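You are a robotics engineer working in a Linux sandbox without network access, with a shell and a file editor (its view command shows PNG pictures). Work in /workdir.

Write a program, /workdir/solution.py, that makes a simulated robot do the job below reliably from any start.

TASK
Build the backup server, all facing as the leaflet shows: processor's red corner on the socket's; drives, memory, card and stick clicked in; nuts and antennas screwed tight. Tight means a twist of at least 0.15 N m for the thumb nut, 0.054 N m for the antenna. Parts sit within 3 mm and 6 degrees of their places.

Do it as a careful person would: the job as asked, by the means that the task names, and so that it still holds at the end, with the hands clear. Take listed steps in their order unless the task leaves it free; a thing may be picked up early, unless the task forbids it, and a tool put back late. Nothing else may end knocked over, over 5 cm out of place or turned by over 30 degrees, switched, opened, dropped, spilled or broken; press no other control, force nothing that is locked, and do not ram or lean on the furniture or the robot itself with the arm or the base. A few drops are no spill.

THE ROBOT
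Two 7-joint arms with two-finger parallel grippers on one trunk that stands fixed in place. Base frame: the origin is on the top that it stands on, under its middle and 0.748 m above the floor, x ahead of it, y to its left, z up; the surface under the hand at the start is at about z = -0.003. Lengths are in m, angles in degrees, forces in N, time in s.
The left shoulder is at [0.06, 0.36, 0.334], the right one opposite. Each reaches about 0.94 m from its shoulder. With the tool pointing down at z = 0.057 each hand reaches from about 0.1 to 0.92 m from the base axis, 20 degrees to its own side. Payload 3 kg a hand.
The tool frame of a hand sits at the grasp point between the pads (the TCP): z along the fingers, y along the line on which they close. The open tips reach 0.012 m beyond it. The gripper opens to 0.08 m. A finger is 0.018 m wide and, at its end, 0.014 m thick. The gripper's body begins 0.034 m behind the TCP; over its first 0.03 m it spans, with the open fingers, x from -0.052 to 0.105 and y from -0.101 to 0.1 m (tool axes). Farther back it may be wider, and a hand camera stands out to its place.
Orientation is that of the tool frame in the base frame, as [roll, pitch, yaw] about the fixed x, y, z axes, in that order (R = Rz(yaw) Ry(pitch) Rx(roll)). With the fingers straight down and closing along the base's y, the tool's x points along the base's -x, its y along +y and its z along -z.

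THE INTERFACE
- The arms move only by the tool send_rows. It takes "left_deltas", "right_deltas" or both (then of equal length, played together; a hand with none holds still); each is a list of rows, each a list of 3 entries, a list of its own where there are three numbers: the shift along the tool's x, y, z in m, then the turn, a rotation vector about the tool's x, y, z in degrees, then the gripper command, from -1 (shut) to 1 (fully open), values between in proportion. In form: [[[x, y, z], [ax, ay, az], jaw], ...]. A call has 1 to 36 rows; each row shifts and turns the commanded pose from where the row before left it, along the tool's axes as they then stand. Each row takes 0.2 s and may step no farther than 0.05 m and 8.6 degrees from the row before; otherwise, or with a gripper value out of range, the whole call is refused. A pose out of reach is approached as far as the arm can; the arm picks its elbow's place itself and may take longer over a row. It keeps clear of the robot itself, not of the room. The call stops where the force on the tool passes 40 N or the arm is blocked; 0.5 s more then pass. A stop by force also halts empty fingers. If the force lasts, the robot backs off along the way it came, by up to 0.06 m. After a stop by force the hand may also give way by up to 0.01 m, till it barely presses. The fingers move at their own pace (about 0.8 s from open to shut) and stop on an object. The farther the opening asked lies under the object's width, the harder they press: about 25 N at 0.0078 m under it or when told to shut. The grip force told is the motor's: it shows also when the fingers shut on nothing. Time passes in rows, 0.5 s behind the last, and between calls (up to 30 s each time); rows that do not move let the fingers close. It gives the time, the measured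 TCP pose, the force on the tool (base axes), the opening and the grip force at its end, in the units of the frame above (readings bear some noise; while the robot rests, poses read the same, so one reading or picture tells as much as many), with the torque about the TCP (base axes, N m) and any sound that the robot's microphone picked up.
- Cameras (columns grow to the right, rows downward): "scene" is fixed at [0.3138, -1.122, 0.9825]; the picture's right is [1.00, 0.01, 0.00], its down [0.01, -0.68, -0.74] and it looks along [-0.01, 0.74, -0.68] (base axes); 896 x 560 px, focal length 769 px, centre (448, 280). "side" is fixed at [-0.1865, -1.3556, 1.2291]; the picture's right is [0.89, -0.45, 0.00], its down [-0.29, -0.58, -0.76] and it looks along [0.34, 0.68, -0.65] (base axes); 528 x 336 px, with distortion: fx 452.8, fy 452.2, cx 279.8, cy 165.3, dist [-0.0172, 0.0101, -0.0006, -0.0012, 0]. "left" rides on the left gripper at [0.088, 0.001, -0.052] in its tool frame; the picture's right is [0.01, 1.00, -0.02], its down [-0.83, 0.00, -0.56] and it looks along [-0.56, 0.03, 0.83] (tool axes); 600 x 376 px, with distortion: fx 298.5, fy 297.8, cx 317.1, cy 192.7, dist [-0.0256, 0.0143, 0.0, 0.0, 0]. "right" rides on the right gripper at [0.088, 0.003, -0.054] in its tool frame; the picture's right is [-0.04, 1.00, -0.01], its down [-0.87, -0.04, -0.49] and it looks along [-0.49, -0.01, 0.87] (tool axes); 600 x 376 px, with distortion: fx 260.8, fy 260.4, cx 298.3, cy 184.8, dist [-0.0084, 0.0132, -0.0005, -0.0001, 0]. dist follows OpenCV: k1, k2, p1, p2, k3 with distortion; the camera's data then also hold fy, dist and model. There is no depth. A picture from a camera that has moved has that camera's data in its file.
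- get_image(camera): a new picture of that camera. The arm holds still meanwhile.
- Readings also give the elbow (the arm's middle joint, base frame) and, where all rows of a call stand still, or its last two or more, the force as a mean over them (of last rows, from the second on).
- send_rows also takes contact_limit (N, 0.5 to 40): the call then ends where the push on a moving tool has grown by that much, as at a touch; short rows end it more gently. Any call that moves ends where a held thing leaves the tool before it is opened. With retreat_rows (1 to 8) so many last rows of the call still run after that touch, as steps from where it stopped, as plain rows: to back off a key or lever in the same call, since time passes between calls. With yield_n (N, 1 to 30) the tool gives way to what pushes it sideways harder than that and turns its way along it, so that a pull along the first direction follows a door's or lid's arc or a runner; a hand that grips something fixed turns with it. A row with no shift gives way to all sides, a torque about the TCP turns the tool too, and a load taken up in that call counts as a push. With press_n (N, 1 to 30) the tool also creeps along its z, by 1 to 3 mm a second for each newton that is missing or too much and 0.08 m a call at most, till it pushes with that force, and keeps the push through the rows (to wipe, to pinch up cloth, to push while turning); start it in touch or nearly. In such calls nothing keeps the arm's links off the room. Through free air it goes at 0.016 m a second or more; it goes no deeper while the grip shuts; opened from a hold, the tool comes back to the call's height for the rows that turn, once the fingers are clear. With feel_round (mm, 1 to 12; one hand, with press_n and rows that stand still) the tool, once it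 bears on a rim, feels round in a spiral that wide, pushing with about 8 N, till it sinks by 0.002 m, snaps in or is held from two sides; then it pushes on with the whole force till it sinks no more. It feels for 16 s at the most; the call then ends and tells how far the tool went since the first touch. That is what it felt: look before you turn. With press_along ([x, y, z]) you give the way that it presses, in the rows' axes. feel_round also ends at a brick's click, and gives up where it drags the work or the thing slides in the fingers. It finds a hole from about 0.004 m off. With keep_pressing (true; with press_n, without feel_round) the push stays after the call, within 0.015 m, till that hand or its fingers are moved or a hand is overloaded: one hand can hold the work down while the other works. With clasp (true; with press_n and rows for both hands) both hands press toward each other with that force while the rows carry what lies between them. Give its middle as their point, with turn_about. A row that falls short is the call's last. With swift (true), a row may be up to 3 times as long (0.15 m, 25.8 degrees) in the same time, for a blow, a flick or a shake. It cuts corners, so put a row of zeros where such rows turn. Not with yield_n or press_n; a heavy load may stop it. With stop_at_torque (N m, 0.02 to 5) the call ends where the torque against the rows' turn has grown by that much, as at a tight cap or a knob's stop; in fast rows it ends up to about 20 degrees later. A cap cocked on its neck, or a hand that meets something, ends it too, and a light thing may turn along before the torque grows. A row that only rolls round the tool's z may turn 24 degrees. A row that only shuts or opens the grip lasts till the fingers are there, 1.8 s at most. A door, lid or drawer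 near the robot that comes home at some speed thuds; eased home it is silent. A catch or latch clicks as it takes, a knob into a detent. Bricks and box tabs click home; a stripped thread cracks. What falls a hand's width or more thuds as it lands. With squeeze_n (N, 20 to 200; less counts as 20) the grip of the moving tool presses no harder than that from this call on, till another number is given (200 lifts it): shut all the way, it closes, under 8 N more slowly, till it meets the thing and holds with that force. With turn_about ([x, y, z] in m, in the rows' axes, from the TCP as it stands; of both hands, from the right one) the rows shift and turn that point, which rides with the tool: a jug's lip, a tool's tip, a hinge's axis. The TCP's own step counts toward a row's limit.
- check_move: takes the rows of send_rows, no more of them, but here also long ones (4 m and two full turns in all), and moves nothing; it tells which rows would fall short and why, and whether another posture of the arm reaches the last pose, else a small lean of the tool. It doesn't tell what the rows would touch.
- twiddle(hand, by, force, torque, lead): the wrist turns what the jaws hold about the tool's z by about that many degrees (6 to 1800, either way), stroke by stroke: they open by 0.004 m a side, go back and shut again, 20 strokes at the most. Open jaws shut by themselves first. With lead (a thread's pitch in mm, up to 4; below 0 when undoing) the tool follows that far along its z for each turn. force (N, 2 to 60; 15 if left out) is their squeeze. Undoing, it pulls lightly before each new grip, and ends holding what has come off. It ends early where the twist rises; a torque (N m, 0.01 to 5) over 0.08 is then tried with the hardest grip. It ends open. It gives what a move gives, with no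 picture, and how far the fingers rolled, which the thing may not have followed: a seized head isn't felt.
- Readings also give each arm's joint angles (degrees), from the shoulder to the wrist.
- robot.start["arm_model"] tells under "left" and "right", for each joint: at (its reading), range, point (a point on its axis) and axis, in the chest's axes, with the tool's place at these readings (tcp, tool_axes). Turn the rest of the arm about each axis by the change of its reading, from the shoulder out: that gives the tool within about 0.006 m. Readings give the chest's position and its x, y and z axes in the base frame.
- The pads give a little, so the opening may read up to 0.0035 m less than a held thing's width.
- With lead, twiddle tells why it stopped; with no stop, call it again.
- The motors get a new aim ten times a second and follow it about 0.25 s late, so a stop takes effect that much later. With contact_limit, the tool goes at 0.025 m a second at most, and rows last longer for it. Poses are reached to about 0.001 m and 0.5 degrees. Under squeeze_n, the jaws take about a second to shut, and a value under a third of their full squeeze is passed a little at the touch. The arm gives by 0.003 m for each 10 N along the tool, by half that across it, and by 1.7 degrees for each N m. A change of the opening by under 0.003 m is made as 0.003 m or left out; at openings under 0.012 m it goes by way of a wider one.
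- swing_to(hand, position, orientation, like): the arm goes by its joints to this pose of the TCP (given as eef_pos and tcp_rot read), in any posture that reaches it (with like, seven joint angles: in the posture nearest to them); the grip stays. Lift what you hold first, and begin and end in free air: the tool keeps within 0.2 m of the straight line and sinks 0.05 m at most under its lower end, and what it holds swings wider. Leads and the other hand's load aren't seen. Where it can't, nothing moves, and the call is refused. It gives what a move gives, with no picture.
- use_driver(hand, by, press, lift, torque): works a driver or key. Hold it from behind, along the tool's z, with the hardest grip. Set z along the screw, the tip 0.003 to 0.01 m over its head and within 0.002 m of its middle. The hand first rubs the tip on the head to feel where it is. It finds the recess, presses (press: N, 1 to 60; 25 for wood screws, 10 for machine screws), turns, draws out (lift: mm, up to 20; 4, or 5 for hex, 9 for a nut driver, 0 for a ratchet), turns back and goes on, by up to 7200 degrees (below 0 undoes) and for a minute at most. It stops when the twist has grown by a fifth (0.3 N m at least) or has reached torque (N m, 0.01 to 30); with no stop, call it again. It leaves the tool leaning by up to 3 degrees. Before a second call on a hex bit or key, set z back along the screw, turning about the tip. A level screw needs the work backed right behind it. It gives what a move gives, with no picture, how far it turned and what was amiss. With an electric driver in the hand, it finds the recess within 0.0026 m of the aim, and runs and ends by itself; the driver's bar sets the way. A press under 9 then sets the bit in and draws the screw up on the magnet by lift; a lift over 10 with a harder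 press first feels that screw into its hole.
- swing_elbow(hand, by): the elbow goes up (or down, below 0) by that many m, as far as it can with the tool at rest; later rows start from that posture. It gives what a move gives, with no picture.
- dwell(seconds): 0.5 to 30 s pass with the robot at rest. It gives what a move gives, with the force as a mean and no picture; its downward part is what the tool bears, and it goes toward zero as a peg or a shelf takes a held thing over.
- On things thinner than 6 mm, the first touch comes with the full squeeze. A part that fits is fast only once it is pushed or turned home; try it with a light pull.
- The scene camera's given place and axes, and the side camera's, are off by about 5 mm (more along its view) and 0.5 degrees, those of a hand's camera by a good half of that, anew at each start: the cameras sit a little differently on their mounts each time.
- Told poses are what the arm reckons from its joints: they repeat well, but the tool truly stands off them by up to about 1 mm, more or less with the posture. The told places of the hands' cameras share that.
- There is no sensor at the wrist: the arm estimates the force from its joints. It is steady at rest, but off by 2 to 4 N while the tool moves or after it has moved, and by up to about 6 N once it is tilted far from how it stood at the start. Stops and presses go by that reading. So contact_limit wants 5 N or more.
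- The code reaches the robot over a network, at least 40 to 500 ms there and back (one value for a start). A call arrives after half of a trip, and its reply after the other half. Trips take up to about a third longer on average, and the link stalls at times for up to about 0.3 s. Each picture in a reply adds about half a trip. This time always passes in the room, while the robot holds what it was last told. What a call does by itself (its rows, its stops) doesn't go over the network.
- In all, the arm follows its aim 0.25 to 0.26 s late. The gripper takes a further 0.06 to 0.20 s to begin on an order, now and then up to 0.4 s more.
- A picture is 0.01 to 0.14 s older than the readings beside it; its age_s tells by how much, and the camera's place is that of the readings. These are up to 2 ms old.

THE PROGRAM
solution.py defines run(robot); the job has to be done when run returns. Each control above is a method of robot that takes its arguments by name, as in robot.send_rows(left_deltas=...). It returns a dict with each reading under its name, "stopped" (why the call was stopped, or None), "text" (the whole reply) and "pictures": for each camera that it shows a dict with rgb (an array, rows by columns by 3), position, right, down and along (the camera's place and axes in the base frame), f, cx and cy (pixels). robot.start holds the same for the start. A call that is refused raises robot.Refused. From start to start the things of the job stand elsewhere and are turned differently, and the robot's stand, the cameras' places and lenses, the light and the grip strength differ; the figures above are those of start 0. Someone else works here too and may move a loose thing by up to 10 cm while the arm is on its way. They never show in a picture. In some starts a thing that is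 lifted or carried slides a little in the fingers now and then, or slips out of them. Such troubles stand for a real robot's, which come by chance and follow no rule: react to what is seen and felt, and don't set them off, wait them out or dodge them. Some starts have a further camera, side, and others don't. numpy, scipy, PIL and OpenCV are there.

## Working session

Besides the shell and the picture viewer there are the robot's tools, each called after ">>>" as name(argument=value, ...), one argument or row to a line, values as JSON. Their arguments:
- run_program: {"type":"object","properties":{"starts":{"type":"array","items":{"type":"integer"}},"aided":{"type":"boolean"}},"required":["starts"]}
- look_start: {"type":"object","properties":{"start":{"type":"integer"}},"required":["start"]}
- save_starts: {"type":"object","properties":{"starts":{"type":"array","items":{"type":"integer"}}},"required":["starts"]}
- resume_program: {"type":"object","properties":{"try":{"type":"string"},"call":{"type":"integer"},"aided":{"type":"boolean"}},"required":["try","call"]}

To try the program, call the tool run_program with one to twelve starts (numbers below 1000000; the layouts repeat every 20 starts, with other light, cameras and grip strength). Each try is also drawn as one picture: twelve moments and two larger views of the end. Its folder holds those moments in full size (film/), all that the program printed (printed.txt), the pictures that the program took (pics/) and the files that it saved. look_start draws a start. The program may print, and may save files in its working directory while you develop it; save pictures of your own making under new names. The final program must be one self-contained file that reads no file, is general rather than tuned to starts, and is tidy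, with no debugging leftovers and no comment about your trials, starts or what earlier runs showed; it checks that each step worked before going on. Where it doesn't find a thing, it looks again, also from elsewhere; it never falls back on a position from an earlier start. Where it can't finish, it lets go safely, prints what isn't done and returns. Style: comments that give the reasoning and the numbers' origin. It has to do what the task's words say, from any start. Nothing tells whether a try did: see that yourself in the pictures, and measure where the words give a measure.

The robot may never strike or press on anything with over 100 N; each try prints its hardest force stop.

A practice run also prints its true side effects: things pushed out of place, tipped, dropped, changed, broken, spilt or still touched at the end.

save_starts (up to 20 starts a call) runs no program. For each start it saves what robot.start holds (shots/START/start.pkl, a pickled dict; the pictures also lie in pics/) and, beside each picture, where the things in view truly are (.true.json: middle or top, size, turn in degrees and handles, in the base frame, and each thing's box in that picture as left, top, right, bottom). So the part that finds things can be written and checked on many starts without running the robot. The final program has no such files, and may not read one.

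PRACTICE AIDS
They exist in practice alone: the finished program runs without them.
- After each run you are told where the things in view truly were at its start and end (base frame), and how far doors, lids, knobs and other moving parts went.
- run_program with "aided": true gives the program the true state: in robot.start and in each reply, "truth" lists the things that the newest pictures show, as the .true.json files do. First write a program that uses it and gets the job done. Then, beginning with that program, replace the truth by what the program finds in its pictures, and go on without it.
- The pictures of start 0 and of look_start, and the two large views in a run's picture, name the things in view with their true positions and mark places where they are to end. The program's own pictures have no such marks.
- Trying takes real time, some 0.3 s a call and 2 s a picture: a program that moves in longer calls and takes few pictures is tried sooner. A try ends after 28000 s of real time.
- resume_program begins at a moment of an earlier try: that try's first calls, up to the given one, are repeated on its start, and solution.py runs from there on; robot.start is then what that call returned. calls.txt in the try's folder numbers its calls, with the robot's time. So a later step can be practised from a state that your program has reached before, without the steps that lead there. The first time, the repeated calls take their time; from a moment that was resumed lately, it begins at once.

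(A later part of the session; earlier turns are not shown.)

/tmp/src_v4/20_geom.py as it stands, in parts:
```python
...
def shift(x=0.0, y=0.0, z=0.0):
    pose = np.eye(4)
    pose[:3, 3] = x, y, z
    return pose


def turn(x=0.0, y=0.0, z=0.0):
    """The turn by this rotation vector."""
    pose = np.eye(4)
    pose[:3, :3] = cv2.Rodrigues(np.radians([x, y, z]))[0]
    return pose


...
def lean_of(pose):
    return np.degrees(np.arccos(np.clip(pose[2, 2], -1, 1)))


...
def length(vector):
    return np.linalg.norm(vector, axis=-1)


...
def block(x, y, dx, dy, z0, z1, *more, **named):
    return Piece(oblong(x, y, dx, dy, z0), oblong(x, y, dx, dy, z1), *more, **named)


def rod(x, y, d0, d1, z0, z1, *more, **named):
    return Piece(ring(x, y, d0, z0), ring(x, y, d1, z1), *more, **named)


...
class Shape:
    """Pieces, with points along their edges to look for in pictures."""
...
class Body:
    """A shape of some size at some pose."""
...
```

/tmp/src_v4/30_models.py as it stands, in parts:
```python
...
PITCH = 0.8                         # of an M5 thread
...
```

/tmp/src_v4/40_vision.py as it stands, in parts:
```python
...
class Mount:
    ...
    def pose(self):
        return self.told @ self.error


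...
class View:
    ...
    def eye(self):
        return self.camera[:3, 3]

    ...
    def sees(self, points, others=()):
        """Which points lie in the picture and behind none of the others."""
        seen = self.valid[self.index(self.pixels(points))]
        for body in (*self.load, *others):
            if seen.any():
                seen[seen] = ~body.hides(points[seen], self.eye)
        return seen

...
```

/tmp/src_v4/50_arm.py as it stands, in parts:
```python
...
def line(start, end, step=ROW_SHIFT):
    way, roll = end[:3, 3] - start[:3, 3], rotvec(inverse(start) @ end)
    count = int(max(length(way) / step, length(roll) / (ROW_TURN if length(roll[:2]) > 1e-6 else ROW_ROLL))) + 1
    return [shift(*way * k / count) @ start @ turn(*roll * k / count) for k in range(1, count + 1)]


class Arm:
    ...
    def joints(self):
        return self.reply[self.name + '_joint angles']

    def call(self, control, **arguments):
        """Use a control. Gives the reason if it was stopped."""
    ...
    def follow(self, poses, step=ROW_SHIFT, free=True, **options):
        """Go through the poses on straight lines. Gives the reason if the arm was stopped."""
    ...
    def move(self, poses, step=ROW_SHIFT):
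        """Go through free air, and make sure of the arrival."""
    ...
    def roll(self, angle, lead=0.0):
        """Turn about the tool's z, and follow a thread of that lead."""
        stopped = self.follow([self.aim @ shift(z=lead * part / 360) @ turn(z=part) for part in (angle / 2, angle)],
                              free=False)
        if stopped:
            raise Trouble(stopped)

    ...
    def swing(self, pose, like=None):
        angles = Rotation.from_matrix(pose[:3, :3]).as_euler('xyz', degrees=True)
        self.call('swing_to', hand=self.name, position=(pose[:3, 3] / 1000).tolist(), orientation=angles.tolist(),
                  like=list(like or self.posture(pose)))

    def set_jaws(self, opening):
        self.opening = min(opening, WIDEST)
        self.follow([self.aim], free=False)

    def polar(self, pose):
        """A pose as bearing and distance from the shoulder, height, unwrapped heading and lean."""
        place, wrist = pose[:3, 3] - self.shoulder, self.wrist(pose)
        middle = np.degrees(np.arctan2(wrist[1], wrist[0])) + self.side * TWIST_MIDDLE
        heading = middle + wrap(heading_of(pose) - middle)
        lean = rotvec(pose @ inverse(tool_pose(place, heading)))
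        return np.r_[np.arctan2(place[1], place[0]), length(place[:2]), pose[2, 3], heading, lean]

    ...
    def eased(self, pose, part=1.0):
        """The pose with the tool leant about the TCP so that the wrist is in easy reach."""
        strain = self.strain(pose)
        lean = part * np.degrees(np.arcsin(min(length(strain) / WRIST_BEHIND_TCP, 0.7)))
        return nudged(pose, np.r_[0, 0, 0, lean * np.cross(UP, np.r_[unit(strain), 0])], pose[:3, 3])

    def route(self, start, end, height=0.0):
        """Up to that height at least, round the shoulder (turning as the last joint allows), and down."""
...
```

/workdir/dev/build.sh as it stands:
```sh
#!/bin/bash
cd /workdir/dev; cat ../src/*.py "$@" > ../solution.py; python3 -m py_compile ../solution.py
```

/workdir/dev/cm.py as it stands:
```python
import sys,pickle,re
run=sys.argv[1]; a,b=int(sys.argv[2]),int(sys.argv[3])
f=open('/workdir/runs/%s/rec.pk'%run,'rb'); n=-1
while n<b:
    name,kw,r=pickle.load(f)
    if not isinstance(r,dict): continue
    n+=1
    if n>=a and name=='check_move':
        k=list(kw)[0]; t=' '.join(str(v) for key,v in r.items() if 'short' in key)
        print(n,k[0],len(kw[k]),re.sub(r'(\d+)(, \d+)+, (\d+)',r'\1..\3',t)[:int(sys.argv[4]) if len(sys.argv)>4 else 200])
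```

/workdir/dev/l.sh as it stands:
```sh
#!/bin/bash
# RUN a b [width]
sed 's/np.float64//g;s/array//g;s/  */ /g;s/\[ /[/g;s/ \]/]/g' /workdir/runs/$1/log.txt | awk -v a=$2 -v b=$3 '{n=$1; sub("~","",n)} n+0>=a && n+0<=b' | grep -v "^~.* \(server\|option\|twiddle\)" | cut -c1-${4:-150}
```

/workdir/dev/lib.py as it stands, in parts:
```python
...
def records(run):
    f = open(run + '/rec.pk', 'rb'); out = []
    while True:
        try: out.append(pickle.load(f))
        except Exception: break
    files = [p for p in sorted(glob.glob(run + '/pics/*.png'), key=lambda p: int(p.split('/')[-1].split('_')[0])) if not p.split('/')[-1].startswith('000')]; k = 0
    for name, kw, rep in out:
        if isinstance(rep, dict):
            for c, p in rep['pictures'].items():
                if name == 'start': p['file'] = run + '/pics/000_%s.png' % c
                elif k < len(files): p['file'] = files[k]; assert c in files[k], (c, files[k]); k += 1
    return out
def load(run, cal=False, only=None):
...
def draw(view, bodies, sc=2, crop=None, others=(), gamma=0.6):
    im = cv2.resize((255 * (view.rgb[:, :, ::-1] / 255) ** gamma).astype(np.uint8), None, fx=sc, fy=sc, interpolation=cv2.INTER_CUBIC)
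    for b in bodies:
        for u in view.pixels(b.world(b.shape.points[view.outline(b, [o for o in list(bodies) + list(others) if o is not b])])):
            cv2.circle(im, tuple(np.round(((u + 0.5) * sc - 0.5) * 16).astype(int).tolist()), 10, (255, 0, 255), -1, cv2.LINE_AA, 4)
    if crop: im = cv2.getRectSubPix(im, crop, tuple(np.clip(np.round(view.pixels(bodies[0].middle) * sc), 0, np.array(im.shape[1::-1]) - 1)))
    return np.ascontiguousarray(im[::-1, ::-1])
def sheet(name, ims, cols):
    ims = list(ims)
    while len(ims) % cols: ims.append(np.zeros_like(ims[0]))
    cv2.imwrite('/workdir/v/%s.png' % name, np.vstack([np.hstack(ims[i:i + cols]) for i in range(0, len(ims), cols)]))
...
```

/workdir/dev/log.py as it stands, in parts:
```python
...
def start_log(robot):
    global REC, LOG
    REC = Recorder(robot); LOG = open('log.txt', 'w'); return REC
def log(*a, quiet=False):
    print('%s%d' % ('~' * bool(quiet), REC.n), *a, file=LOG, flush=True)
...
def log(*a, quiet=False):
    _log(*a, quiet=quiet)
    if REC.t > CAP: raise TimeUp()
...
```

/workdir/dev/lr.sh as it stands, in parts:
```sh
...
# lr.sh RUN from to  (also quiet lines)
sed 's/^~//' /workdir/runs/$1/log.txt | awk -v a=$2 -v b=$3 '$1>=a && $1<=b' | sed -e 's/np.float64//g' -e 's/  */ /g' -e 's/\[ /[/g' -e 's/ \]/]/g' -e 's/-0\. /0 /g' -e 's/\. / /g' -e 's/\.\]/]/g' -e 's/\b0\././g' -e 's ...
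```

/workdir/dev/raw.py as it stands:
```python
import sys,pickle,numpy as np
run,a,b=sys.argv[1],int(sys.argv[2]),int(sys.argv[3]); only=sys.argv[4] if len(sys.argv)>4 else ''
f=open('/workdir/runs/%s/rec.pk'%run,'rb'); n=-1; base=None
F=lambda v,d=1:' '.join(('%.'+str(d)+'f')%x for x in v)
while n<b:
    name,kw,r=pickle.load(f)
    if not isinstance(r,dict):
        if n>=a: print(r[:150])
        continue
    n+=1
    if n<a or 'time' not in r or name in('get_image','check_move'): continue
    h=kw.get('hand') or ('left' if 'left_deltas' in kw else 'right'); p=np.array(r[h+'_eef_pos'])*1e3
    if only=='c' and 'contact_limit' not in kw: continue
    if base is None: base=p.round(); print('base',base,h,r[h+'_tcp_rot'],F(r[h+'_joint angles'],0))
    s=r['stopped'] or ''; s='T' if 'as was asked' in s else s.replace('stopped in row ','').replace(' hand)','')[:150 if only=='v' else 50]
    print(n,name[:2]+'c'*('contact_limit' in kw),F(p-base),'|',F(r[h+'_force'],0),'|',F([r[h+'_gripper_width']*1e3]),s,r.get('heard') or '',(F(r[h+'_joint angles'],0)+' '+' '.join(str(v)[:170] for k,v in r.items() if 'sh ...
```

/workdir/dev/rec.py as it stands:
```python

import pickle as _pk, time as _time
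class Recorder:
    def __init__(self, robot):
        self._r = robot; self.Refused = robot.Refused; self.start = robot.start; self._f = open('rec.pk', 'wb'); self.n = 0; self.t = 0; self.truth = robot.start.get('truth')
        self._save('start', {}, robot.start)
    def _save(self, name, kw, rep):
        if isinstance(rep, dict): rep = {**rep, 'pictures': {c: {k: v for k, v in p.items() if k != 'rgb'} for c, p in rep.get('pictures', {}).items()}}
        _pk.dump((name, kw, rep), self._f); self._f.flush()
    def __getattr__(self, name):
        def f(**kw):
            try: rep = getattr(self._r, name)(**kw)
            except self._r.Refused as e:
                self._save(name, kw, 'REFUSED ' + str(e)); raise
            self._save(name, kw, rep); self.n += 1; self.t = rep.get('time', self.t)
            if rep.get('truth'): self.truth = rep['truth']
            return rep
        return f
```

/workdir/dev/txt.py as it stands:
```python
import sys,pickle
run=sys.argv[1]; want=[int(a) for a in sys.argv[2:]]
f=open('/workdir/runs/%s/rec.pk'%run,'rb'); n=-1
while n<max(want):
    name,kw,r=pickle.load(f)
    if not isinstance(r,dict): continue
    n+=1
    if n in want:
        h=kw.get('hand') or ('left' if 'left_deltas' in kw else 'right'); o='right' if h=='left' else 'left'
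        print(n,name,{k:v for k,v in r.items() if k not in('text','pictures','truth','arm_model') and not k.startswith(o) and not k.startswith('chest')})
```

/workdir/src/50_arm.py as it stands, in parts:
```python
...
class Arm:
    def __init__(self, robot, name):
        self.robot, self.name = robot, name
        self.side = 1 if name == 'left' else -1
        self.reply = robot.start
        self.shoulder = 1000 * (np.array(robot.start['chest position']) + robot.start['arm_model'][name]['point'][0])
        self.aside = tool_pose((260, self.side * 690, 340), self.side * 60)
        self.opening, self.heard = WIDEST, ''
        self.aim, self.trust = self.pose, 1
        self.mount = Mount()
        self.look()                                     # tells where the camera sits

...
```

```bash
cd /workdir && cat > dev/stand.py <<'E'
exec(open('/workdir/dev/lib.py').read())
views,mounts,T=load('/workdir/runs/027_start76',cal=True)
P=np.array([[86,0,115.],[0,0,115],[0,0,20]])
good=[v for v in views if v.sees(P).all()]
good.sort(key=lambda v:length(v.eye-P[0]))
pick=[]
for v in good:
    if all(length(v.eye-w.eye)>70 for w in pick): pick.append(v)
pick=pick[:4]
print([(v.n,v.eye.round()) for v in pick])
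B=Body(Shape([block(-5,0,180,50,100,115,'tsb'),rod(0,0,90,90,0,50)]),np.eye(4))
sheet('a',[draw(v,[B],1) for v in pick],2)
pickle.dump([v.n for v in pick],open('/tmp/standviews.pk','wb'))
E
python3 dev/stand.py
```

```text
[(988, array([371., -80., 258.]))]
```

View /workdir/v/a.png

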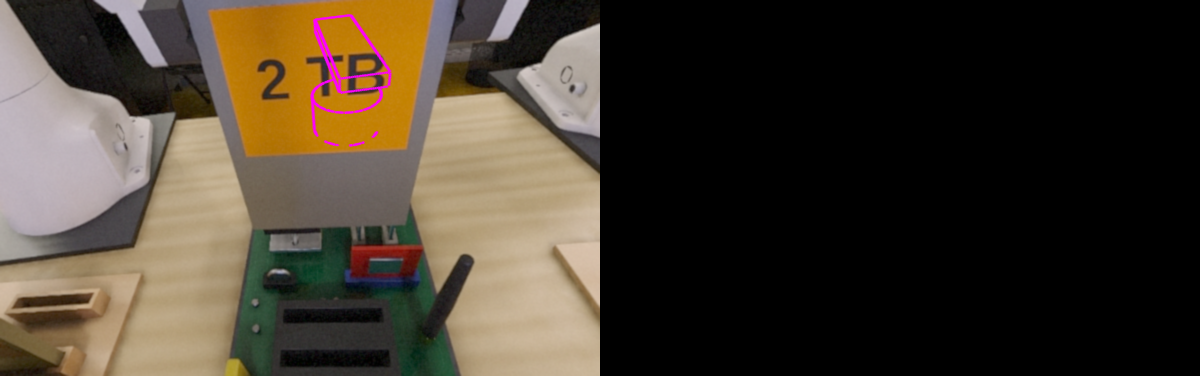

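```bash
cd /workdir && cat > dev/stand.py <<'E'
exec(open('/workdir/dev/lib.py').read())
B=Shape([block(-8,0,190,50,100,115,'tsb'),rod(0,0,100,100,0,50),rod(0,0,28,28,0,400,'s',shift(0,0,110)@turn(y=-20))],6)
ims=[]
for s in range(20):
  st=pickle.load(open('/workdir/shots/%d/start.pkl'%s,'rb'))
  for c in ('scene',):
    p=st['pictures'][c]
    pr=lambda X:(lambda d:np.stack([d@p['right'],d@p['down']],-1)/(d@p['along'])[...,None]*p['f']+[p['cx'],p['cy']])(X/1e3-p['position'])
    m=pr(np.array([0,0,120.])).round().astype(int); im=np.pad(p['rgb'],((99,99),(99,99),(0,0)))[m[1]:m[1]+198,m[0]:m[0]+198,::-1]
    im=cv2.resize((255*(im/255)**.7).astype(np.uint8),None,fx=1.3,fy=1.3,interpolation=cv2.INTER_CUBIC)
    for u in (pr(B.points)-m+99)*1.3: cv2.circle(im,tuple((u*16).astype(int).tolist()),8,(255,0,255),-1,cv2.LINE_AA,4)
    cv2.putText(im,str(s),(5,20),0,.6,(0,255,0),2)
    ims.append(im)
sheet('a',ims,5)
E
python3 dev/stand.py
```

```text
(no output)
```

View /workdir/v/a.png

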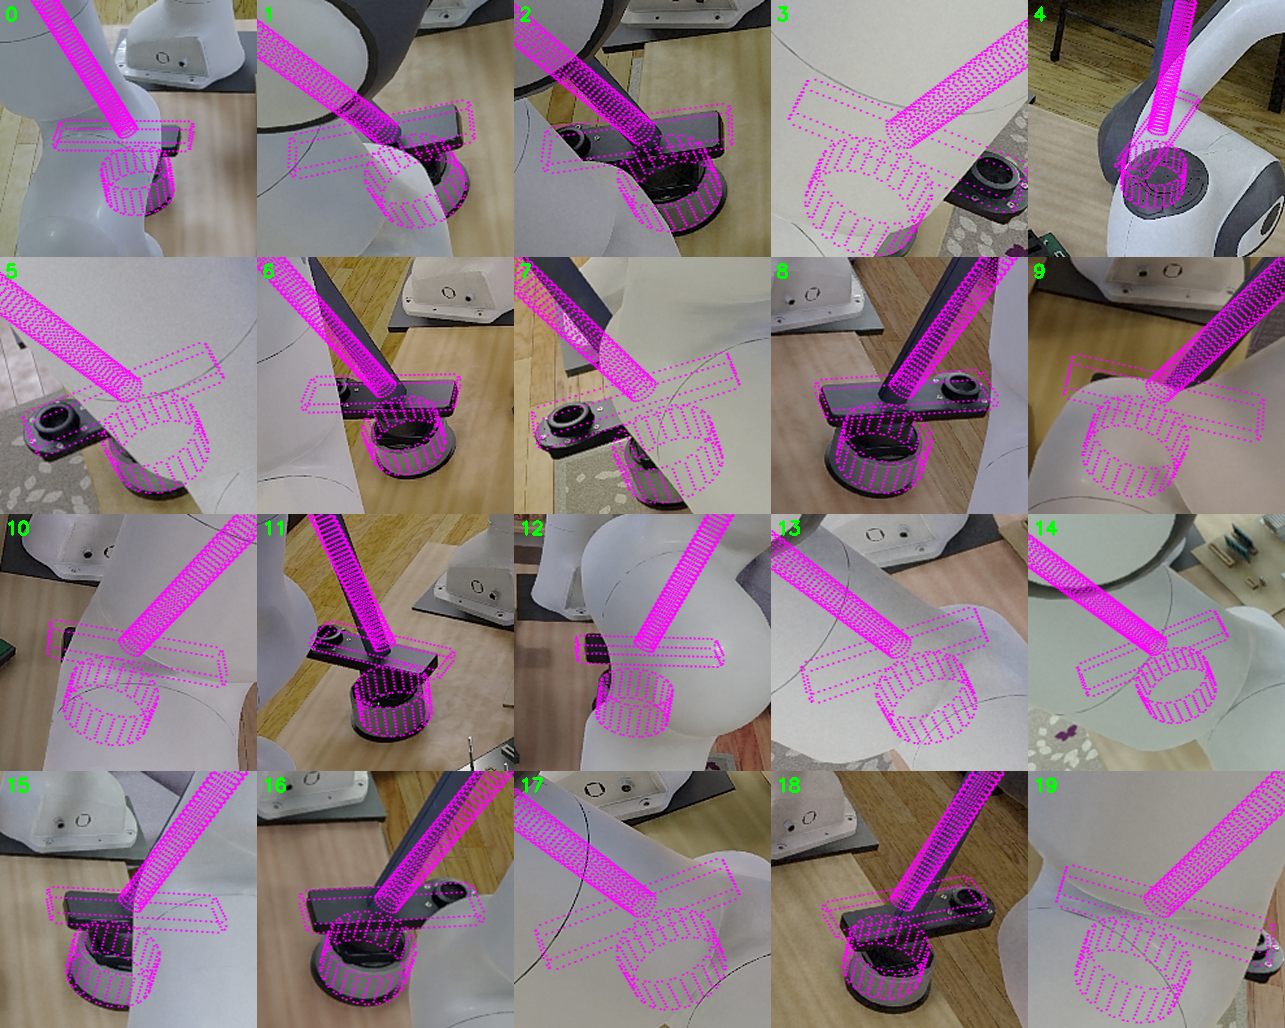

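```bash
cd /workdir && cat > dev/strokes.py <<'E'
import sys,pickle,numpy as np,glob
F=lambda v,d=0:' '.join(('%.'+str(d)+'f')%x for x in v)
for run in sys.argv[1:]:
    f=open(run+'/rec.pk','rb'); n=-1; prev=None; last=None
    while True:
        try: name,kw,r=pickle.load(f)
        except EOFError: break
        if not isinstance(r,dict): continue
        n+=1
        if 'time' not in r or name in('get_image','check_move'): continue
        h=kw.get('hand') or ('left' if 'left_deltas' in kw else 'right')
        rows=kw.get(h+'_deltas')
        if name=='twiddle' or rows and rows[0][2]==-1 and abs(sum(x[1][2] for x in rows))>85 and all(x[0][0]==0 and x[1][0]==0 for x in rows):
            d=(np.array(r[h+'_eef_pos'])-prev[h+'_eef_pos'])*1e3; p=np.array(r[h+'_eef_pos'])*1e3
            if last is None or last[0]!=h or np.hypot(*(p-last[1])[:2])>25 or name!=last[2]:
                print('\n'+run[-2:],n,h[0],name[:2],F(p),'q',F(prev[h+'_joint angles'][3:]),':',end=' ')
            last=h,p,name
            print('%.0f%s'%(np.hypot(*d[:2]),'!' if 'passed' in (r['stopped'] or '') else 't' if r['stopped'] else ''),end=' ')
        prev=r
E
python3 dev/strokes.py runs/027_start{60,65,66,71,76}
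```

```text
60 629 r se 295 -142 89 q 170 5 12 -49 : 1 1 0 1 1 0 1 1 0 1 0 0 0 
60 771 l se 219 -140 88 q 131 -24 30 -32 : 1 1 1 2 1 1 1 1 0 0 1 1 1 
60 833 l tw 220 -140 83 q 132 -13 28 54 : 2t 1t 
60 868 r tw 293 -142 83 q 170 3 10 -137 : 1t 0t 
60 907 r se 381 -38 123 q 145 -27 29 -24 : 0 1 0 0 1 
60 929 r tw 381 -38 121 q 144 -36 32 -109 : 1 1 1 1 0t 0t 
60 983 r se 462 -40 123 q 135 -7 30 -130 : 0 0 0 1 
60 1002 r tw 462 -40 120 q 135 -8 30 -129 : 1 1 1 2 0t 0t 
65 364 l se 381 20 76 q 142 28 23 -69 : 0 0 0 0 1 1 1 1 1 0 0 0 
65 446 l se 448 14 76 q 132 20 26 -68 : 0 1 0 0 1 0 0 0 0 1 1 0 
65 503 l tw 448 15 70 q 131 38 30 19 : 1t 0t 
65 531 l tw 381 22 71 q 142 31 24 23 : 0t 0t 
65 573 r se 296 -69 106 q 161 -1 19 -34 : 0 0 0 1 1 
65 595 r tw 295 -70 103 q 161 -2 18 -134 : 2 1t 1t 
65 635 r se 221 -63 105 q 167 12 17 -143 : 2 1 0 1 
65 654 r tw 221 -64 103 q 167 10 16 -142 : 0 1t 0t 
66 485 l se 357 81 91 q 152 47 26 -78 : 0 0 0 1 1 0 0 0 0 0 0 1 0 
66 572 l se 422 48 91 q 139 -37 29 -20 : 0 0 1 0 0 0 0 1 1 0 1 0 1 
66 634 l tw 422 48 85 q 141 -22 25 61 : 1 1 1t 1t 
66 666 l tw 356 82 86 q 155 -6 17 49 : 0 1t 1t 
66 709 r se 231 26 124 q 152 -10 25 -128 : 0 1 1 1 
66 728 r tw 231 25 123 q 152 -10 24 -128 : 2 2 2t 1t 
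66 769 r se 158 62 124 q 150 -22 27 -30 : 0 1 1 1 1 
66 791 r tw 159 62 121 q 148 -42 33 -105 : 2 0 1t 1t 
71 402 l se 225 -107 80 q 135 -42 31 -16 : 0 0 1 1 0 0 0 1 1 2 2 3 
71 487 l se 165 -76 81 q 143 55 33 7 : 1 0 0 0 0 1 0 0 0 0 1 
71 541 l tw 164 -75 77 q 143 55 32 6 : 1 1 1 2 0 1 1 1 1 1t 1t 
71 600 l tw 224 -103 76 q 135 48 33 12 : 1 1 1 1t 1t 
71 650 r se 336 -52 111 q 154 -6 22 -41 : 1 1 0 1 0 
71 672 r tw 336 -52 108 q 154 -10 22 -128 : 1 1 1t 0t 
71 714 r se 403 -87 112 q 148 -21 26 -120 : 0 1 1 2 
71 733 r tw 403 -87 110 q 149 -21 25 -119 : 1 1 0t 0t 
76 390 l se 217 -61 77 q 146 -10 19 52 : 2 1 0 0 1 1 1 1 1 2 2 
76 469 l se 150 -46 78 q 151 -33 20 -31 : 1 1 3 3 2 3 3! 
76 531 r se 148 -46 75 q 166 -36 13 -110 : 2 1 0 1 1 1 
76 560 r tw 149 -46 72 q 166 -42 13 -106 : 1! 5! 4! 
76 644 l tw 147 -55 73 q 151 -17 17 57 : 2t 2t 
76 679 r tw 212 -72 73 q 166 -31 11 -113 : 5! 6! 11! 
76 787 l tw 202 -89 73 q 142 -16 21 57 : 0 0t 0t 
76 830 r se 293 -0 110 q 150 -20 24 -120 : 0 0 1 0 
76 849 r tw 293 -0 108 q 151 -20 24 -121 : 0 0 0 1 1t 0t 
76 898 r se 369 -10 111 q 142 -29 29 -13 : 1 0 0 0 1 
76 920 r tw 369 -10 108 q 140 -48 37 -101 : 0 1 2 1 1t 1t 
```

```bash
cd /workdir && python3 dev/raw.py 027_start76 677 735 v | grep -B1 "base\| tw " | sed 's/the force on the tool passed its limit//;s/(the readings.*measured one//' | cut -c1-140;  python3 dev/txt.py 027_start76 559 560 586 587 | cut -c1-900 | sed 's/(the readings are from after the stop); the commanded pose is now the measured one//g'; python3 dev/cm.py 027_start76 578 584 | cut -c1-300
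```

```text
base [215. -68.  73.] right [-179.8, -0.1, 17.4] -3 7 56 166 -31 11 -113
--
678 se -0.3 0.1 -0.1 | -2 -3 -1 | 28.1   -3 7 56 166 -31 11 -113 
679 tw -3.0 -4.4 -0.4 | -2 -1 -2 | 19.1  at 198 N   3 5 52 168 -24 10 -82 
--
706 se -4.3 -5.0 -0.1 | -2 -2 -1 | 28.1   -54 -5 123 168 26 11 -153 
707 tw -5.5 -10.9 3.1 | 2 -0 -16 | 19.1  at 70 N   -37 -5 107 169 27 11 -113 
--
731 se -6.5 -10.3 0.8 | -0 -2 -2 | 28.1   -47 -5 116 169 24 10 -151 
732 tw -12.5 -19.8 4.0 | 1 -1 -18 | 19.1  at 55 N   -19 -4 87 171 22 11 -91 
559 send_rows {'stopped': None, 'time': 1123.2, 'right_eef_pos': [0.1482, -0.045, 0.0724], 'right_tcp_rot': [-179.7, 0.0, 29.4], 'right_force': [0.2, -2.6, -0.3], 'right_ft_torque': [0.16, -0.02, -0.07], 'right_gripper_width': 0.0281, 'right_grasp_force': 0.0, 'right_joint angles': [-0.4, 9.7, 63.3, 165.8, -41.6, 12.7, -106.1], 'right_elbow': [0.1511, -0.2871, 0.6391], "right joints allow a turn about the tool's z of": [250.0, -20.0], 'stops so far': '1, the hardest at 71 N'}
560 twiddle {'stopped': 'the force on the tool passed its limit at 46 N ', 'time': 1125.3, 'right_eef_pos': [0.1487, -0.0463, 0.0725], 'right_tcp_rot': [179.9, 0.1, 29.5], 'right_force': [0.0, -1.5, -1.4], 'right_mean force': [0.4, -1.71, -2.16], 'right_ft_torque': [0.23, 0.02, -0.05], 'right_gripper_width': 0.0191, 'right_grasp_force': 28.7, 'right_joint angles': [-0.9, 9.5, 63.9, 165.9, -41.1, 13.2, -106.4], 'right_elbow': [0.149, -0.2871, 0.6399], 'stops so far': '2, the hardest at 71 N', 'fingers rolled': 0.0, 'strokes': 0}
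586 send_rows {'stopped': None, 'time': 1167.6, 'right_eef_pos': [0.1479, -0.0475, 0.0729], 'right_tcp_rot': [179.9, -0.1, 29.1], 'right_force': [-1.6, -2.0, 1.0], 'right_mean force': [-1.56, -1.98, 1.01], 'right_ft_torque': [0.3, -0.15, -0.2], 'right_gripper_width': 0.0289, 'right_grasp_force': 0.1, 'right_joint angles': [-60.3, -3.4, 138.6, 168.4, 13.2, 9.3, -143.8], 'right_elbow': [0.0681, -0.2628, 0.646], "right joints allow a turn about the tool's z of": [300.0, -70.0], 'stops so far': '2, the hardest at 71 N'}
587 twiddle {'stopped': 'the force on the tool passed its limit at 80 N ', 'time': 1172.3, 'right_eef_pos': [0.1487, -0.0522, 0.0721], 'right_tcp_rot': [179.7, 0.1, -3.3], 'right_force': [-3.1, -2.0, -4.6], 'right_ft_torque': [0.1, -0.3, -0.12], 'right_gripper_width': 0.0191, 'right_grasp_force': 28.9, 'right_joint angles': [-52.9, -3.6, 131.7, 168.8, 16.5, 9.6, -114.2], 'right_elbow': [0.064, -0.2639, 0.6459], 'stops so far': '3, the hardest at 80 N', 'fingers rolled': 31.0, 'strokes': 1}
583 r 24 
```

```bash
cd /workdir && cat > dev/e17.py <<'E'
def run(robot):
    robot = start_log(robot)
    A = Arm(robot, 'right'); A.opening = A.width; base = A.aim
    F=lambda v,d=0:' '.join(('%.'+str(d)+'f')%x for x in v)
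    def say(t): log(t,'%.1fs'%REC.t,F((A.pose-base)[:3,3],1),'|',F(A.force),'|',F(A.reply['right_ft_torque'],2),'|',F(A.joints),'w%.1f'%A.width,(A.reply['stopped'] or '')[:60],A.reply.get('fingers rolled') or '')
    VAR=1
    say('start')
    if VAR==1:
        A.set_jaws(0); say('shut')
        for k in range(5):
            A.follow([A.aim@turn(z=10)],free=False); say('roll')
        A.set_jaws(28); A.move([base]); say('back')
        for k in range(3):
            A.call('twiddle', hand=A.name, by=15, force=60, lead=PITCH, torque=.25); say('tw')
E
bash dev/build.sh rec.py log.py e17.py
```

```text
(no output)
```

>>> resume_program(
  try="027_start76",
  call=678,
  aided=true,
)

```text
start 76: the program ran to its end; ended at 1426 s after 12 calls; force stops 6, the hardest at 116 N; side effects: server nut0 is still touched; picture: runs/029_start76/film.png
truly, at the start (base frame, m): backup server middle [0.268, -0.037, 0.03], turned -12.0 degrees; coin cell middle [0.286, 0.222, 0.009], turned -173.0 degrees; processor middle [0.325, 0.184, 0.01], turned -5.0 degrees; heat sink middle [0.398, 0.307, 0.012], turned -95.0 degrees; cooling fan middle [0.484, 0.3, 0.005], turned -95.0 degrees; hard drive middle [0.224, -0.301, 0.047], turned -5.0 degrees; hard drive middle [0.272, -0.304, 0.047], turned -5.0 degrees; hard drive middle [0.301, -0.299, 0.047], turned -7.0 degrees; hard drive middle [0.352, -0.293, 0.047], turned -2.0 degrees; memory module middle [0.258, 0.333, 0.014], turned 72.0 degrees; memory module middle [0.343, 0.312, 0.014], turned 82.0 degrees; network card middle [0.217, -0.42, 0.022], turned 175.0 degrees; boot stick middle [0.304, -0.421, 0.024], turned 90.0 degrees; thumb nut middle [0.39, 0.147, 0.007], turned -104.0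 degrees; antenna middle [0.415, -0.33, 0.047], turned -77.0 degrees; thumb nut middle [0.501, 0.171, 0.007], turned 66.0 degrees
truly, at the end (base frame, m): backup server middle [0.262, -0.049, 0.03], turned -8.0 degrees; coin cell middle [0.244, -0.094, 0.021], turned 173.0 degrees; processor middle [0.178, -0.073, 0.016], turned -7.0 degrees; heat sink middle [0.179, -0.073, 0.032], turned 173.0 degrees; cooling fan middle [0.179, -0.073, 0.051], turned 173.0 degrees; hard drive middle [0.224, -0.301, 0.047], turned -5.0 degrees; hard drive middle [0.272, -0.305, 0.047], turned -5.0 degrees; hard drive middle [0.301, -0.299, 0.047], turned -7.0 degrees; hard drive middle [0.352, -0.294, 0.047], turned -2.0 degrees; memory module middle [0.19, 0.013, 0.027], turned -8.0 degrees; memory module middle [0.186, -0.016, 0.027], turned -8.0 degrees; network card middle [0.257, -0.01, 0.036], turned -8.0 degrees; boot stick middle [0.305, -0.421, 0.024], turned 90.0 degrees; thumb nut middle [0.213, -0.077, 0.065], turned -27.0 degrees; antenna middle [0.415, -0.33, 0.047], turned -77.0 degrees; thumb nut middle [0.144, -0.068, 0.064], turned -101.0 degrees
```

```bash
cd /workdir && cat runs/029_start76/log.txt | cut -c1-170
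```

```text
1 start 0.0s 0.0 0.0 0.0 | -2 -3 -1 | 0.21 -0.10 -0.05 | -3 7 56 166 -31 11 -113 w28.1  
2 shut 1403.8s 0.0 0.1 0.0 | -1 -3 -1 | 0.27 -0.13 0.00 | -3 7 56 166 -31 11 -113 w19.1  
3 roll 1405.0s 0.0 0.1 0.0 | -2 -3 1 | 0.21 -0.14 0.09 | -0 6 54 166 -29 11 -105 w19.1  
4 roll 1406.2s 0.0 0.2 0.0 | -2 -2 2 | 0.17 -0.02 -0.02 | 2 6 53 167 -27 11 -96 w19.1  
5 roll 1407.5s 0.0 0.2 0.0 | -2 -3 1 | 0.29 -0.32 -0.01 | 4 6 51 167 -25 11 -87 w19.1  
6 roll 1408.7s 0.0 0.3 0.0 | 0 -0 0 | 0.20 -0.21 0.12 | 6 5 49 167 -24 10 -78 w19.1  
7 roll 1410.0s 0.0 0.3 -0.1 | -0 -0 0 | 0.24 -0.27 -0.08 | 9 5 47 167 -23 10 -69 w19.1  
9 back 1413.5s 0.2 0.5 -0.1 | -3 -2 1 | 0.22 -0.22 -0.17 | -3 7 57 166 -30 12 -114 w28.1  
10 tw 1419.1s -0.1 -1.1 -0.2 | -1 -2 -1 | 0.22 0.00 -0.01 | 0 6 54 167 -27 11 -101 w30.8  15.0
11   STOP the force on the tool passed its limit at 116 N (the readings are from after the stop); the commanded pose is  None [214. -72.  73.]
11 tw 1423.1s -0.5 -4.4 -0.1 | -5 -5 4 | 0.18 -0.13 -0.04 | 1 5 54 167 -25 10 -96 w19.1 the force on the tool passed its limit at 116 N (the reading 1.0
12   STOP the force on the tool passed its limit at 54 N (the readings are from after the stop); the commanded pose is n None [213. -77.  73.]
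12 tw 1425.7s -1.9 -9.4 0.1 | 0 2 -7 | 0.01 0.02 0.02 | -1 4 56 168 -22 10 -98 w19.1 the force on the tool passed its limit at 54 N (the readings 
```

```bash
cd /workdir && cat > dev/e17.py <<'E'
def run(robot):
    robot = start_log(robot)
    A = Arm(robot, 'right'); A.opening = A.width; base = A.aim
    F=lambda v,d=0:' '.join(('%.'+str(d)+'f')%x for x in v)
    last=[A.pose,0]
    def say(t):
        log(t,'%.1fs'%(REC.t-last[1]),F((A.pose-last[0])[:3,3],1),'|',F(A.force),'|',F(A.joints[4:]),'w%.1f'%A.width,(A.reply['stopped'] or '')[25:48],A.reply.get('fingers rolled') or ''); last[:]=A.pose,REC.t
    def home(shut=False):
        A.set_jaws(0); A.follow([shift(*(base-A.aim)[:2,3])@A.aim],1,free=False); A.set_jaws(28); A.move([base])
        if shut: A.set_jaws(0)
        last[:]=A.pose,REC.t
    for tag,kw,shut in [('f20 nolead notorque',dict(force=20),0),('f60 nolead notorque',dict(force=60),0),('f20 lead torque',dict(force=20,lead=PITCH,torque=.25),0),('f60 shut',dict(force=60,lead=PITCH,torque=.25),1),('f60 nolead',dict(force=60,torque=.25),0),('f27',dict(force=27,lead=PITCH,torque=.25),0)]:
        for k in range(3):
            home(shut); A.call('twiddle', hand=A.name, by=8, **kw); say(tag)
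E
bash dev/build.sh rec.py log.py e17.py
```

```text
(no output)
```

>>> resume_program(
  try="027_start76",
  call=678,
)

```text
start 76: the program ran to its end; ended at 1626 s after 94 calls; force stops 1, the hardest at 49 N; side effects: server nut0 is still touched; picture: runs/030_start76/film.png
truly, at the start (base frame, m): backup server middle [0.268, -0.037, 0.03], turned -12.0 degrees; coin cell middle [0.286, 0.222, 0.009], turned -173.0 degrees; processor middle [0.325, 0.184, 0.01], turned -5.0 degrees; heat sink middle [0.398, 0.307, 0.012], turned -95.0 degrees; cooling fan middle [0.484, 0.3, 0.005], turned -95.0 degrees; hard drive middle [0.224, -0.301, 0.047], turned -5.0 degrees; hard drive middle [0.272, -0.304, 0.047], turned -5.0 degrees; hard drive middle [0.301, -0.299, 0.047], turned -7.0 degrees; hard drive middle [0.352, -0.293, 0.047], turned -2.0 degrees; memory module middle [0.258, 0.333, 0.014], turned 72.0 degrees; memory module middle [0.343, 0.312, 0.014], turned 82.0 degrees; network card middle [0.217, -0.42, 0.022], turned 175.0 degrees; boot stick middle [0.304, -0.421, 0.024], turned 90.0 degrees; thumb nut middle [0.39, 0.147, 0.007], turned -104.0 degrees; antenna middle [0.415, -0.33, 0.047], turned -77.0 degrees; thumb nut middle [0.501, 0.171, 0.007], turned 66.0 degrees
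truly, at the end (base frame, m): backup server middle [0.248, -0.046, 0.03], turned -9.0 degrees; coin cell middle [0.229, -0.091, 0.021], turned 171.0 degrees; heat sink middle [0.165, -0.067, 0.032], turned 171.0 degrees; cooling fan middle [0.164, -0.067, 0.051], turned 171.0 degrees; hard drive middle [0.224, -0.301, 0.047], turned -5.0 degrees; hard drive middle [0.272, -0.305, 0.047], turned -5.0 degrees; hard drive middle [0.301, -0.299, 0.047], turned -7.0 degrees; hard drive middle [0.352, -0.294, 0.047], turned -2.0 degrees; memory module middle [0.178, 0.018, 0.027], turned -10.0 degrees; memory module middle [0.173, -0.01, 0.027], turned -9.0 degrees; network card middle [0.244, -0.006, 0.036], turned -10.0 degrees; boot stick middle [0.305, -0.421, 0.024], turned 90.0 degrees; thumb nut middle [0.198, -0.072, 0.065], turned 36.0 degrees; antenna middle [0.415, -0.33, 0.047], turned -77.0 degrees; thumb nut middle [0.13, -0.061, 0.064], turned -102.0 degrees; antenna middle [0.431, -0.413, 0.047], turned 175.0 degrees
```

```bash
cd /workdir && grep -v STOP runs/030_start76/log.txt | cut -c1-170
```

```text
6 f20 nolead notorque 5.1s -0.9 -1.0 1.6 | -1 -2 -2 | -26 11 -108 w31.2  8.0
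11 f20 nolead notorque 5.3s 0.1 -1.4 -0.1 | -2 -2 -1 | -28 11 -107 w31.2  8.0
16 f20 nolead notorque 5.4s -0.4 -2.5 0.7 | -2 -2 -0 | -29 10 -107 w31.2  8.0
21 f60 nolead notorque 5.3s 0.4 -1.5 -0.4 | -1 -2 -1 | -30 11 -106 w30.8  8.0
26 f60 nolead notorque 5.4s -0.2 -2.0 1.5 | -1 -3 1 | -28 11 -107 w30.8  8.0
31 f60 nolead notorque 5.1s 1.1 -2.1 -1.5 | 0 -3 -0 | -31 11 -106 w31.2  8.0
36 f20 lead torque 5.7s -0.2 -1.2 1.2 | -3 -2 0 | -28 11 -107 w31.2  8.0
41 f20 lead torque 5.1s 0.0 -0.2 0.4 | -2 -2 -2 | -30 11 -106 w31.2  8.0
46 f20 lead torque 5.6s -0.1 -0.4 -0.3 | -2 -3 -0 | -30 11 -105 w31.2  8.0
52 f60 shut 5.2s 0.7 -0.3 0.0 | -0 -3 1 | -29 11 -107 w30.8  8.0
58 f60 shut 5.0s -0.4 -1.5 1.8 | -1 -2 -1 | -27 11 -108 w30.8  8.0
64 f60 shut 5.0s 0.5 -0.5 0.4 | -4 -3 -0 | -31 10 -105 w31.2  8.0
69 f60 nolead 3.7s 0.3 -3.3 0.3 | -4 -4 5 | -30 11 -111 w18.7 sed its limit at 49 N ( 
74 f60 nolead 5.3s -0.6 -5.1 1.7 | -2 -2 -2 | -25 11 -110 w30.8  8.0
79 f60 nolead 5.0s 0.2 -3.8 0.2 | -1 -2 -2 | -30 10 -106 w30.8  8.0
84 f27 5.3s 0.5 -0.3 -0.4 | -2 -1 -0 | -30 11 -106 w30.8  8.0
89 f27 14.7s 5.8 1.2 -0.9 | -1 -3 -2 | -33 11 -107 w0.0  
94 f27 2.8s 2.5 0.8 0.3 | -2 -4 -2 | -32 11 -112 w0.0 ld nothing 
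```

```bash
cd /workdir && cat > dev/e17.py <<'E'
def run(robot):
    robot = start_log(robot)
    A = Arm(robot, 'right'); A.opening = A.width; base = A.aim
    F=lambda v,d=0:' '.join(('%.'+str(d)+'f')%x for x in v)
    last=[A.pose,0]
    def say(t):
        log(t,'%.1fs'%(REC.t-last[1]),F((A.pose-last[0])[:3,3],1),'|',F(A.force),'|',F(A.joints),'w%.1f'%A.width,(A.reply['stopped'] or '')[25:48],A.reply.get('fingers rolled') or ''); last[:]=A.pose,REC.t
    for by in (-.03,-.06):
        A.move([shift(z=40)@base],10); last[:]=A.pose,REC.t
        A.call('swing_elbow',hand=A.name,by=by); say('elbow %s'%A.reply['right_elbow']); A.move([shift(z=40)@base,base],10)
        for k in range(5):
            A.set_jaws(28); A.move([base]); A.set_jaws(0); A.roll(-30); A.set_jaws(28); A.move([base]); last[:]=A.pose,REC.t
            A.call('twiddle', hand=A.name, by=30, force=60,lead=PITCH,torque=.25); say('tw')
E
bash dev/build.sh rec.py log.py e17.py
```

```text
(no output)
```

>>> resume_program(
  try="027_start76",
  call=678,
)

```text
start 76: the program crashed; ended at 1494 s after 42 calls; force stops 2, the hardest at 49 N; side effects: server nut0 is still touched; picture: runs/031_start76/film.png
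truly, at the start (base frame, m): backup server middle [0.268, -0.037, 0.03], turned -12.0 degrees; coin cell middle [0.286, 0.222, 0.009], turned -173.0 degrees; processor middle [0.325, 0.184, 0.01], turned -5.0 degrees; heat sink middle [0.398, 0.307, 0.012], turned -95.0 degrees; cooling fan middle [0.484, 0.3, 0.005], turned -95.0 degrees; hard drive middle [0.224, -0.301, 0.047], turned -5.0 degrees; hard drive middle [0.272, -0.304, 0.047], turned -5.0 degrees; hard drive middle [0.301, -0.299, 0.047], turned -7.0 degrees; hard drive middle [0.352, -0.293, 0.047], turned -2.0 degrees; memory module middle [0.258, 0.333, 0.014], turned 72.0 degrees; memory module middle [0.343, 0.312, 0.014], turned 82.0 degrees; network card middle [0.217, -0.42, 0.022], turned 175.0 degrees; boot stick middle [0.304, -0.421, 0.024], turned 90.0 degrees; thumb nut middle [0.39, 0.147, 0.007], turned -104.0 degrees; antenna middle [0.415, -0.33, 0.047], turned -77.0 degrees; thumb nut middle [0.501, 0.171, 0.007], turned 66.0 degrees
truly, at the end (base frame, m): backup server middle [0.263, -0.046, 0.03], turned -8.0 degrees; coin cell middle [0.245, -0.091, 0.021], turned 172.0 degrees; heat sink middle [0.18, -0.069, 0.032], turned 172.0 degrees; cooling fan middle [0.179, -0.069, 0.051], turned 172.0 degrees; hard drive middle [0.224, -0.301, 0.047], turned -5.0 degrees; hard drive middle [0.272, -0.305, 0.047], turned -5.0 degrees; hard drive middle [0.301, -0.299, 0.047], turned -7.0 degrees; hard drive middle [0.352, -0.294, 0.047], turned -2.0 degrees; memory module middle [0.192, 0.017, 0.027], turned -9.0 degrees; memory module middle [0.187, -0.011, 0.027], turned -8.0 degrees; network card middle [0.258, -0.006, 0.036], turned -9.0 degrees; boot stick middle [0.305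, -0.421, 0.024], turned 90.0 degrees; thumb nut middle [0.213, -0.073, 0.065], turned 70.0 degrees; antenna middle [0.415, -0.33, 0.047], turned -77.0 degrees; thumb nut middle [0.145, -0.063, 0.064], turned -101.0 degrees; antenna middle [0.431, -0.413, 0.047], turned 175.0 degrees
Traceback (most recent call last):
  File "solution.py", line 1971, in run
    A.call('swing_elbow',hand=A.name,by=by); say('elbow %s'%A.reply['right_elbow']); A.move([shift(z=40)@base,base],10)
                                                                                     ~~~~~~^^^^^^^^^^^^^^^^^^^^^^^^^^^^
  File "solution.py", line 985, in move
    raise Trouble(stopped or 'the hand fell short')
<run_path>.Trouble: stopped in row 6 (right hand): the force on the tool passed its limit at 40 N (the readings are from after the stop); the commanded pose is now the measured one
```

```bash
cd /workdir && grep -v STOP runs/031_start76/log.txt | cut -c1-170
```

```text
3 elbow [-0.053, -0.2651, 0.625] 2.0s 0.1 0.0 -0.2 | -1 -2 -1 | -6 -25 82 164 55 31 -172 w28.1  
11 tw 5.9s -0.1 0.1 0.3 | -3 -1 -1 | -33 -18 111 163 60 19 -147 w32.0  30.0
18 tw 5.9s -0.5 0.0 0.2 | -0 -3 -1 | -37 -14 113 164 52 17 -141 w32.0  30.0
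25 tw 6.0s 0.0 0.3 0.3 | -1 -2 -1 | -41 -12 115 165 46 15 -137 w32.0  30.0
32 tw 5.9s -0.8 -0.4 3.0 | -0 -4 -2 | -40 -10 113 165 39 14 -132 w32.0  30.0
39 tw 4.0s 0.7 -4.4 -0.3 | -4 -6 7 | -47 -8 119 166 36 12 -145 w19.1 sed its limit at 49 N ( 11.0
41 elbow [-0.114, -0.2478, 0.5872] 1.9s 0.1 0.1 -0.4 | -2 -3 -1 | -9 -38 88 163 68 41 -180 w28.1  
```

```bash
cd /workdir
bash dev/l.sh 027_start68 190 260 130 | head -12;  python3 dev/raw.py 027_start79 212 240 v | cut -c1-150 | sed -n '1,16p'; cat dev/scenes.py
```

```text
~192 entered 1 [0. -0.2 -1.7]
~201 pushed 9 ((3.2), 20) ((2.4), 20) ((1.0), 19) [-1.2 -3.4] [-0. 0.1 1. 0. -0. 0.] snap
204 == network card [268. -515. 30.] 329s
~204 untwist [-47. 8. 70. 159. -23. 20. -43.]
204 option (188, (12.9)) right w 6 lean 10 along 0
212 located 2 [0.1 1.7 0.6 0. -0. -0.3] 0.64 0.27 5 [-0.4 0.4 -0.4] y0 t5 [1.37, 0.22]
~216 pre 0.69 [-0.4 0.4 -0.4] y0 t5
218 width 1.8 5.8 38.1 [2.9 -1.2 -0.7]
219 TROUBLE the hand fell short
222 == network card [270. -515. 30.] 356s
~222 untwist [-159. 41. 104. 167. -43. 55. -108.]
223 TROUBLE it found no way there; nothing moved
base [304. -30.  94.] right [-179.9, 0.1, -158.3] -25 26 69 150 -53 31 69
212 se -0.3 0.0 0.4 | -1 0 0 | 72.5   -25 26 69 150 -53 31 69 
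216 se -12.0 -473.9 6.7 | -2 1 0 | 80.0   -149 70 81 160 -60 68 5 
219 se -11.5 -474.3 6.5 | -1 0 0 | 80.0   -147 53 82 162 -46 54 76 
221 se -11.6 -474.3 6.5 | -2 0 0 | 17.7   -146 53 82 162 -46 55 76 
222 se -12.0 -442.1 -18.1 | -3 -0 -0 | 17.7   -139 45 77 166 -44 43 75 
224 sec -12.6 -442.0 -49.1 | -1 1 1 | 17.7   -130 44 66 164 -47 36 74 
225 se -12.6 -441.7 -49.2 | -1 1 2 | 4.7   -130 44 66 164 -47 36 74 
226 se -12.4 -442.1 -25.3 | -2 2 -1 | 4.7   -137 44 74 166 -44 40 74 
227 se -12.4 -441.3 152.6 | -2 -0 0 | 4.7   -160 68 115 163 -30 77 84 
REFUSED it found no way there; nothing moved
228 se -12.5 -441.5 152.4 | -2 -1 0 | 4.7   -160 68 115 163 -30 77 84 
229 se -12.5 -441.4 152.4 | -2 -0 0 | 4.7   -160 68 115 163 -30 77 84 
REFUSED it found no way there; nothing moved
230 se -12.5 -441.4 152.4 | -2 -0 0 | 4.7   -160 68 115 163 -30 77 84 
231 se -12.7 -442.0 -24.1 | -2 0 0 | 4.7   -138 46 74 166 -46 42 75 
exec(open('/workdir/dev/lib.py').read())
def _one(s):
    views,mounts,T=load(survey_run(s),cal=True); B=load.server
    return dict(server=(B.pose,B.scale),leaf=find_leaflet(views[2:9]+views[14:21],B.pose[2,3]).pose,mounts=[(mounts[h].told,mounts[h].error) for h in ('left','right')],parts=[(k.name,b.pose) for k,b in true_parts(T,B.scale)])
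if not os.path.exists('/workdir/v/scenes.pk'): pickle.dump(pmap(_one,range(20)),open('/workdir/v/scenes.pk','wb'))
SC=pickle.load(open('/workdir/v/scenes.pk','rb'))
def make(s):
    D=SC[s]; job=Job.__new__(Job); job.scene=sc=Scene([np.array([60,360*q,334.]) for q in (1,-1)]); job.working=None; job.grip=None; job.arms=[]
    for nm,(told,err) in zip(('left','right'),D['mounts']):
        a=Arm.__new__(Arm); a.name=nm; a.side=1 if nm=='left' else -1; a.shoulder=np.array([60,360*a.side,334.]); a.mount=Mount(); a.mount.told=told; a.mount.error=err; job.arms.append(a)
    sc.server=Body(SERVER,*D['server']); S=sc.server.scale; sc.fixed.append(Body(LEAFLET,D['leaf'])); sc.table=sc.server.pose[2,3]
    left=list(D['parts'])
    for p in sc.parts:
        m=[i for i,x in enumerate(left) if x[0]==p.kind.name]
        if m: p.body=Body(p.kind.shape,left.pop(m[0])[1],S)
    return job
```

```bash
cd /workdir && python3 dev/raw.py 027_start68 204 223 v | cut -c1-120; python3 dev/txt.py 027_start68 215 | cut -c1-200; cat > dev/e17.py <<'E'
import re
def run(robot):
    robot = start_log(robot)
    A = Arm(robot, 'right'); A.opening = A.width; base = A.aim
    F=lambda v,d=0:' '.join(('%.'+str(d)+'f')%x for x in v)
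    def say(t): log(t,F(A.pose[:3,3]),'lean',round(180-lean_of(A.pose)),'|',F(A.joints),(A.reply['stopped'] or '')[:60])
    def tr(tag,f):
        try: f(); say(tag)
        except Trouble as e: log(tag,e)
    say('start')
    above=A.eased(shift(z=230-base[2,3])@base)
    tr('up',lambda:A.follow([above],30))
    tr('elbow',lambda:A.call('swing_elbow',hand='right',by=.3))
    tr('natural',lambda:A.swing(above))
    low=shift(z=47-base[2,3])@base
    def ck(tag):
        poses=A.route(A.aim,shift(z=30)@low)+line(shift(z=30)@low,low,8)+line(low,shift(z=30)@low,8)+A.route(shift(z=30)@low,above)
        r = robot.check_move(right_deltas=A.rows(poses, A.aim)[0])
        log('  ',tag, len(poses), re.sub(r'(\d+)(, \d+)+, (\d+)', r'\1..\3', str(r.get('right hand would fall short')))[:260])
    ck('nat')
    b=float(np.degrees(A.polar(above)[0]))
    for s in (1,-1):
        for q2 in (45,-45):
            tr('like %d %d'%(s,q2),lambda:A.swing(above,[b+90*s,q2,-90*s,160,60*s*np.sign(q2),50,0])); ck('')
            tr(' elbow',lambda:A.call('swing_elbow',hand='right',by=.3))
            tr(' natural',lambda:A.swing(above))
E
bash dev/build.sh rec.py log.py e17.py
```

```text
base [ 391. -177.  100.] right [179.9, 0.1, -91.7] -47 8 70 159 -23 20 -43
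204 se 0.3 0.3 -0.4 | 2 -0 1 | 77.0   -47 8 70 159 -23 20 -43 
208 se -110.7 -346.8 10.6 | 4 -0 2 | 80.0   -149 40 97 165 -55 54 -17 
211 se -111.0 -346.8 10.2 | 1 -2 3 | 80.0   -148 40 97 165 -55 54 -97 
213 se -110.9 -346.8 10.2 | 1 -2 3 | 18.1   -148 40 97 165 -55 54 -96 
214 se -118.6 -339.8 -12.6 | 1 -1 0 | 18.1   -155 22 100 172 -42 30 -110 
215 se -121.5 -336.9 -21.2 | 3 0 -0 | 18.1   -154 18 99 174 -36 22 -117 
217 sec -121.7 -337.9 -33.2 | 3 -1 -0 | 18.1   -143 14 90 174 -30 17 -122 
218 se -121.7 -338.0 -33.2 | 3 -1 -1 | 1.8   -143 14 90 174 -30 17 -121 
219 se -121.7 -338.2 -9.7 | -0 -2 0 | 1.8   -160 22 104 174 -40 28 -115 
220 se -121.7 -338.1 -9.8 | -0 -2 0 | 1.8   -160 22 104 174 -40 28 -115 
221 se -121.8 -338.2 0.1 | 1 -1 1 | 1.8   -164 27 106 173 -43 32 -113 
222 sw -122.2 -338.0 30.2 | 3 -2 0 | 1.8   -159 41 104 167 -43 55 -108 
223 se -121.6 -338.4 169.3 | 1 -1 -0 | 1.8   -155 76 119 158 -41 94 -93 
215 send_rows {'stopped': None, 'time': 343.5, 'right_eef_pos': [0.2695, -0.5139, 0.0788], 'right_tcp_rot': [-179.8, 10.2, -81.4], 'right_force': [2.9, 0.4, -0.2], 'right_ft_torque': [-0.14, 0.32, 0.0
```

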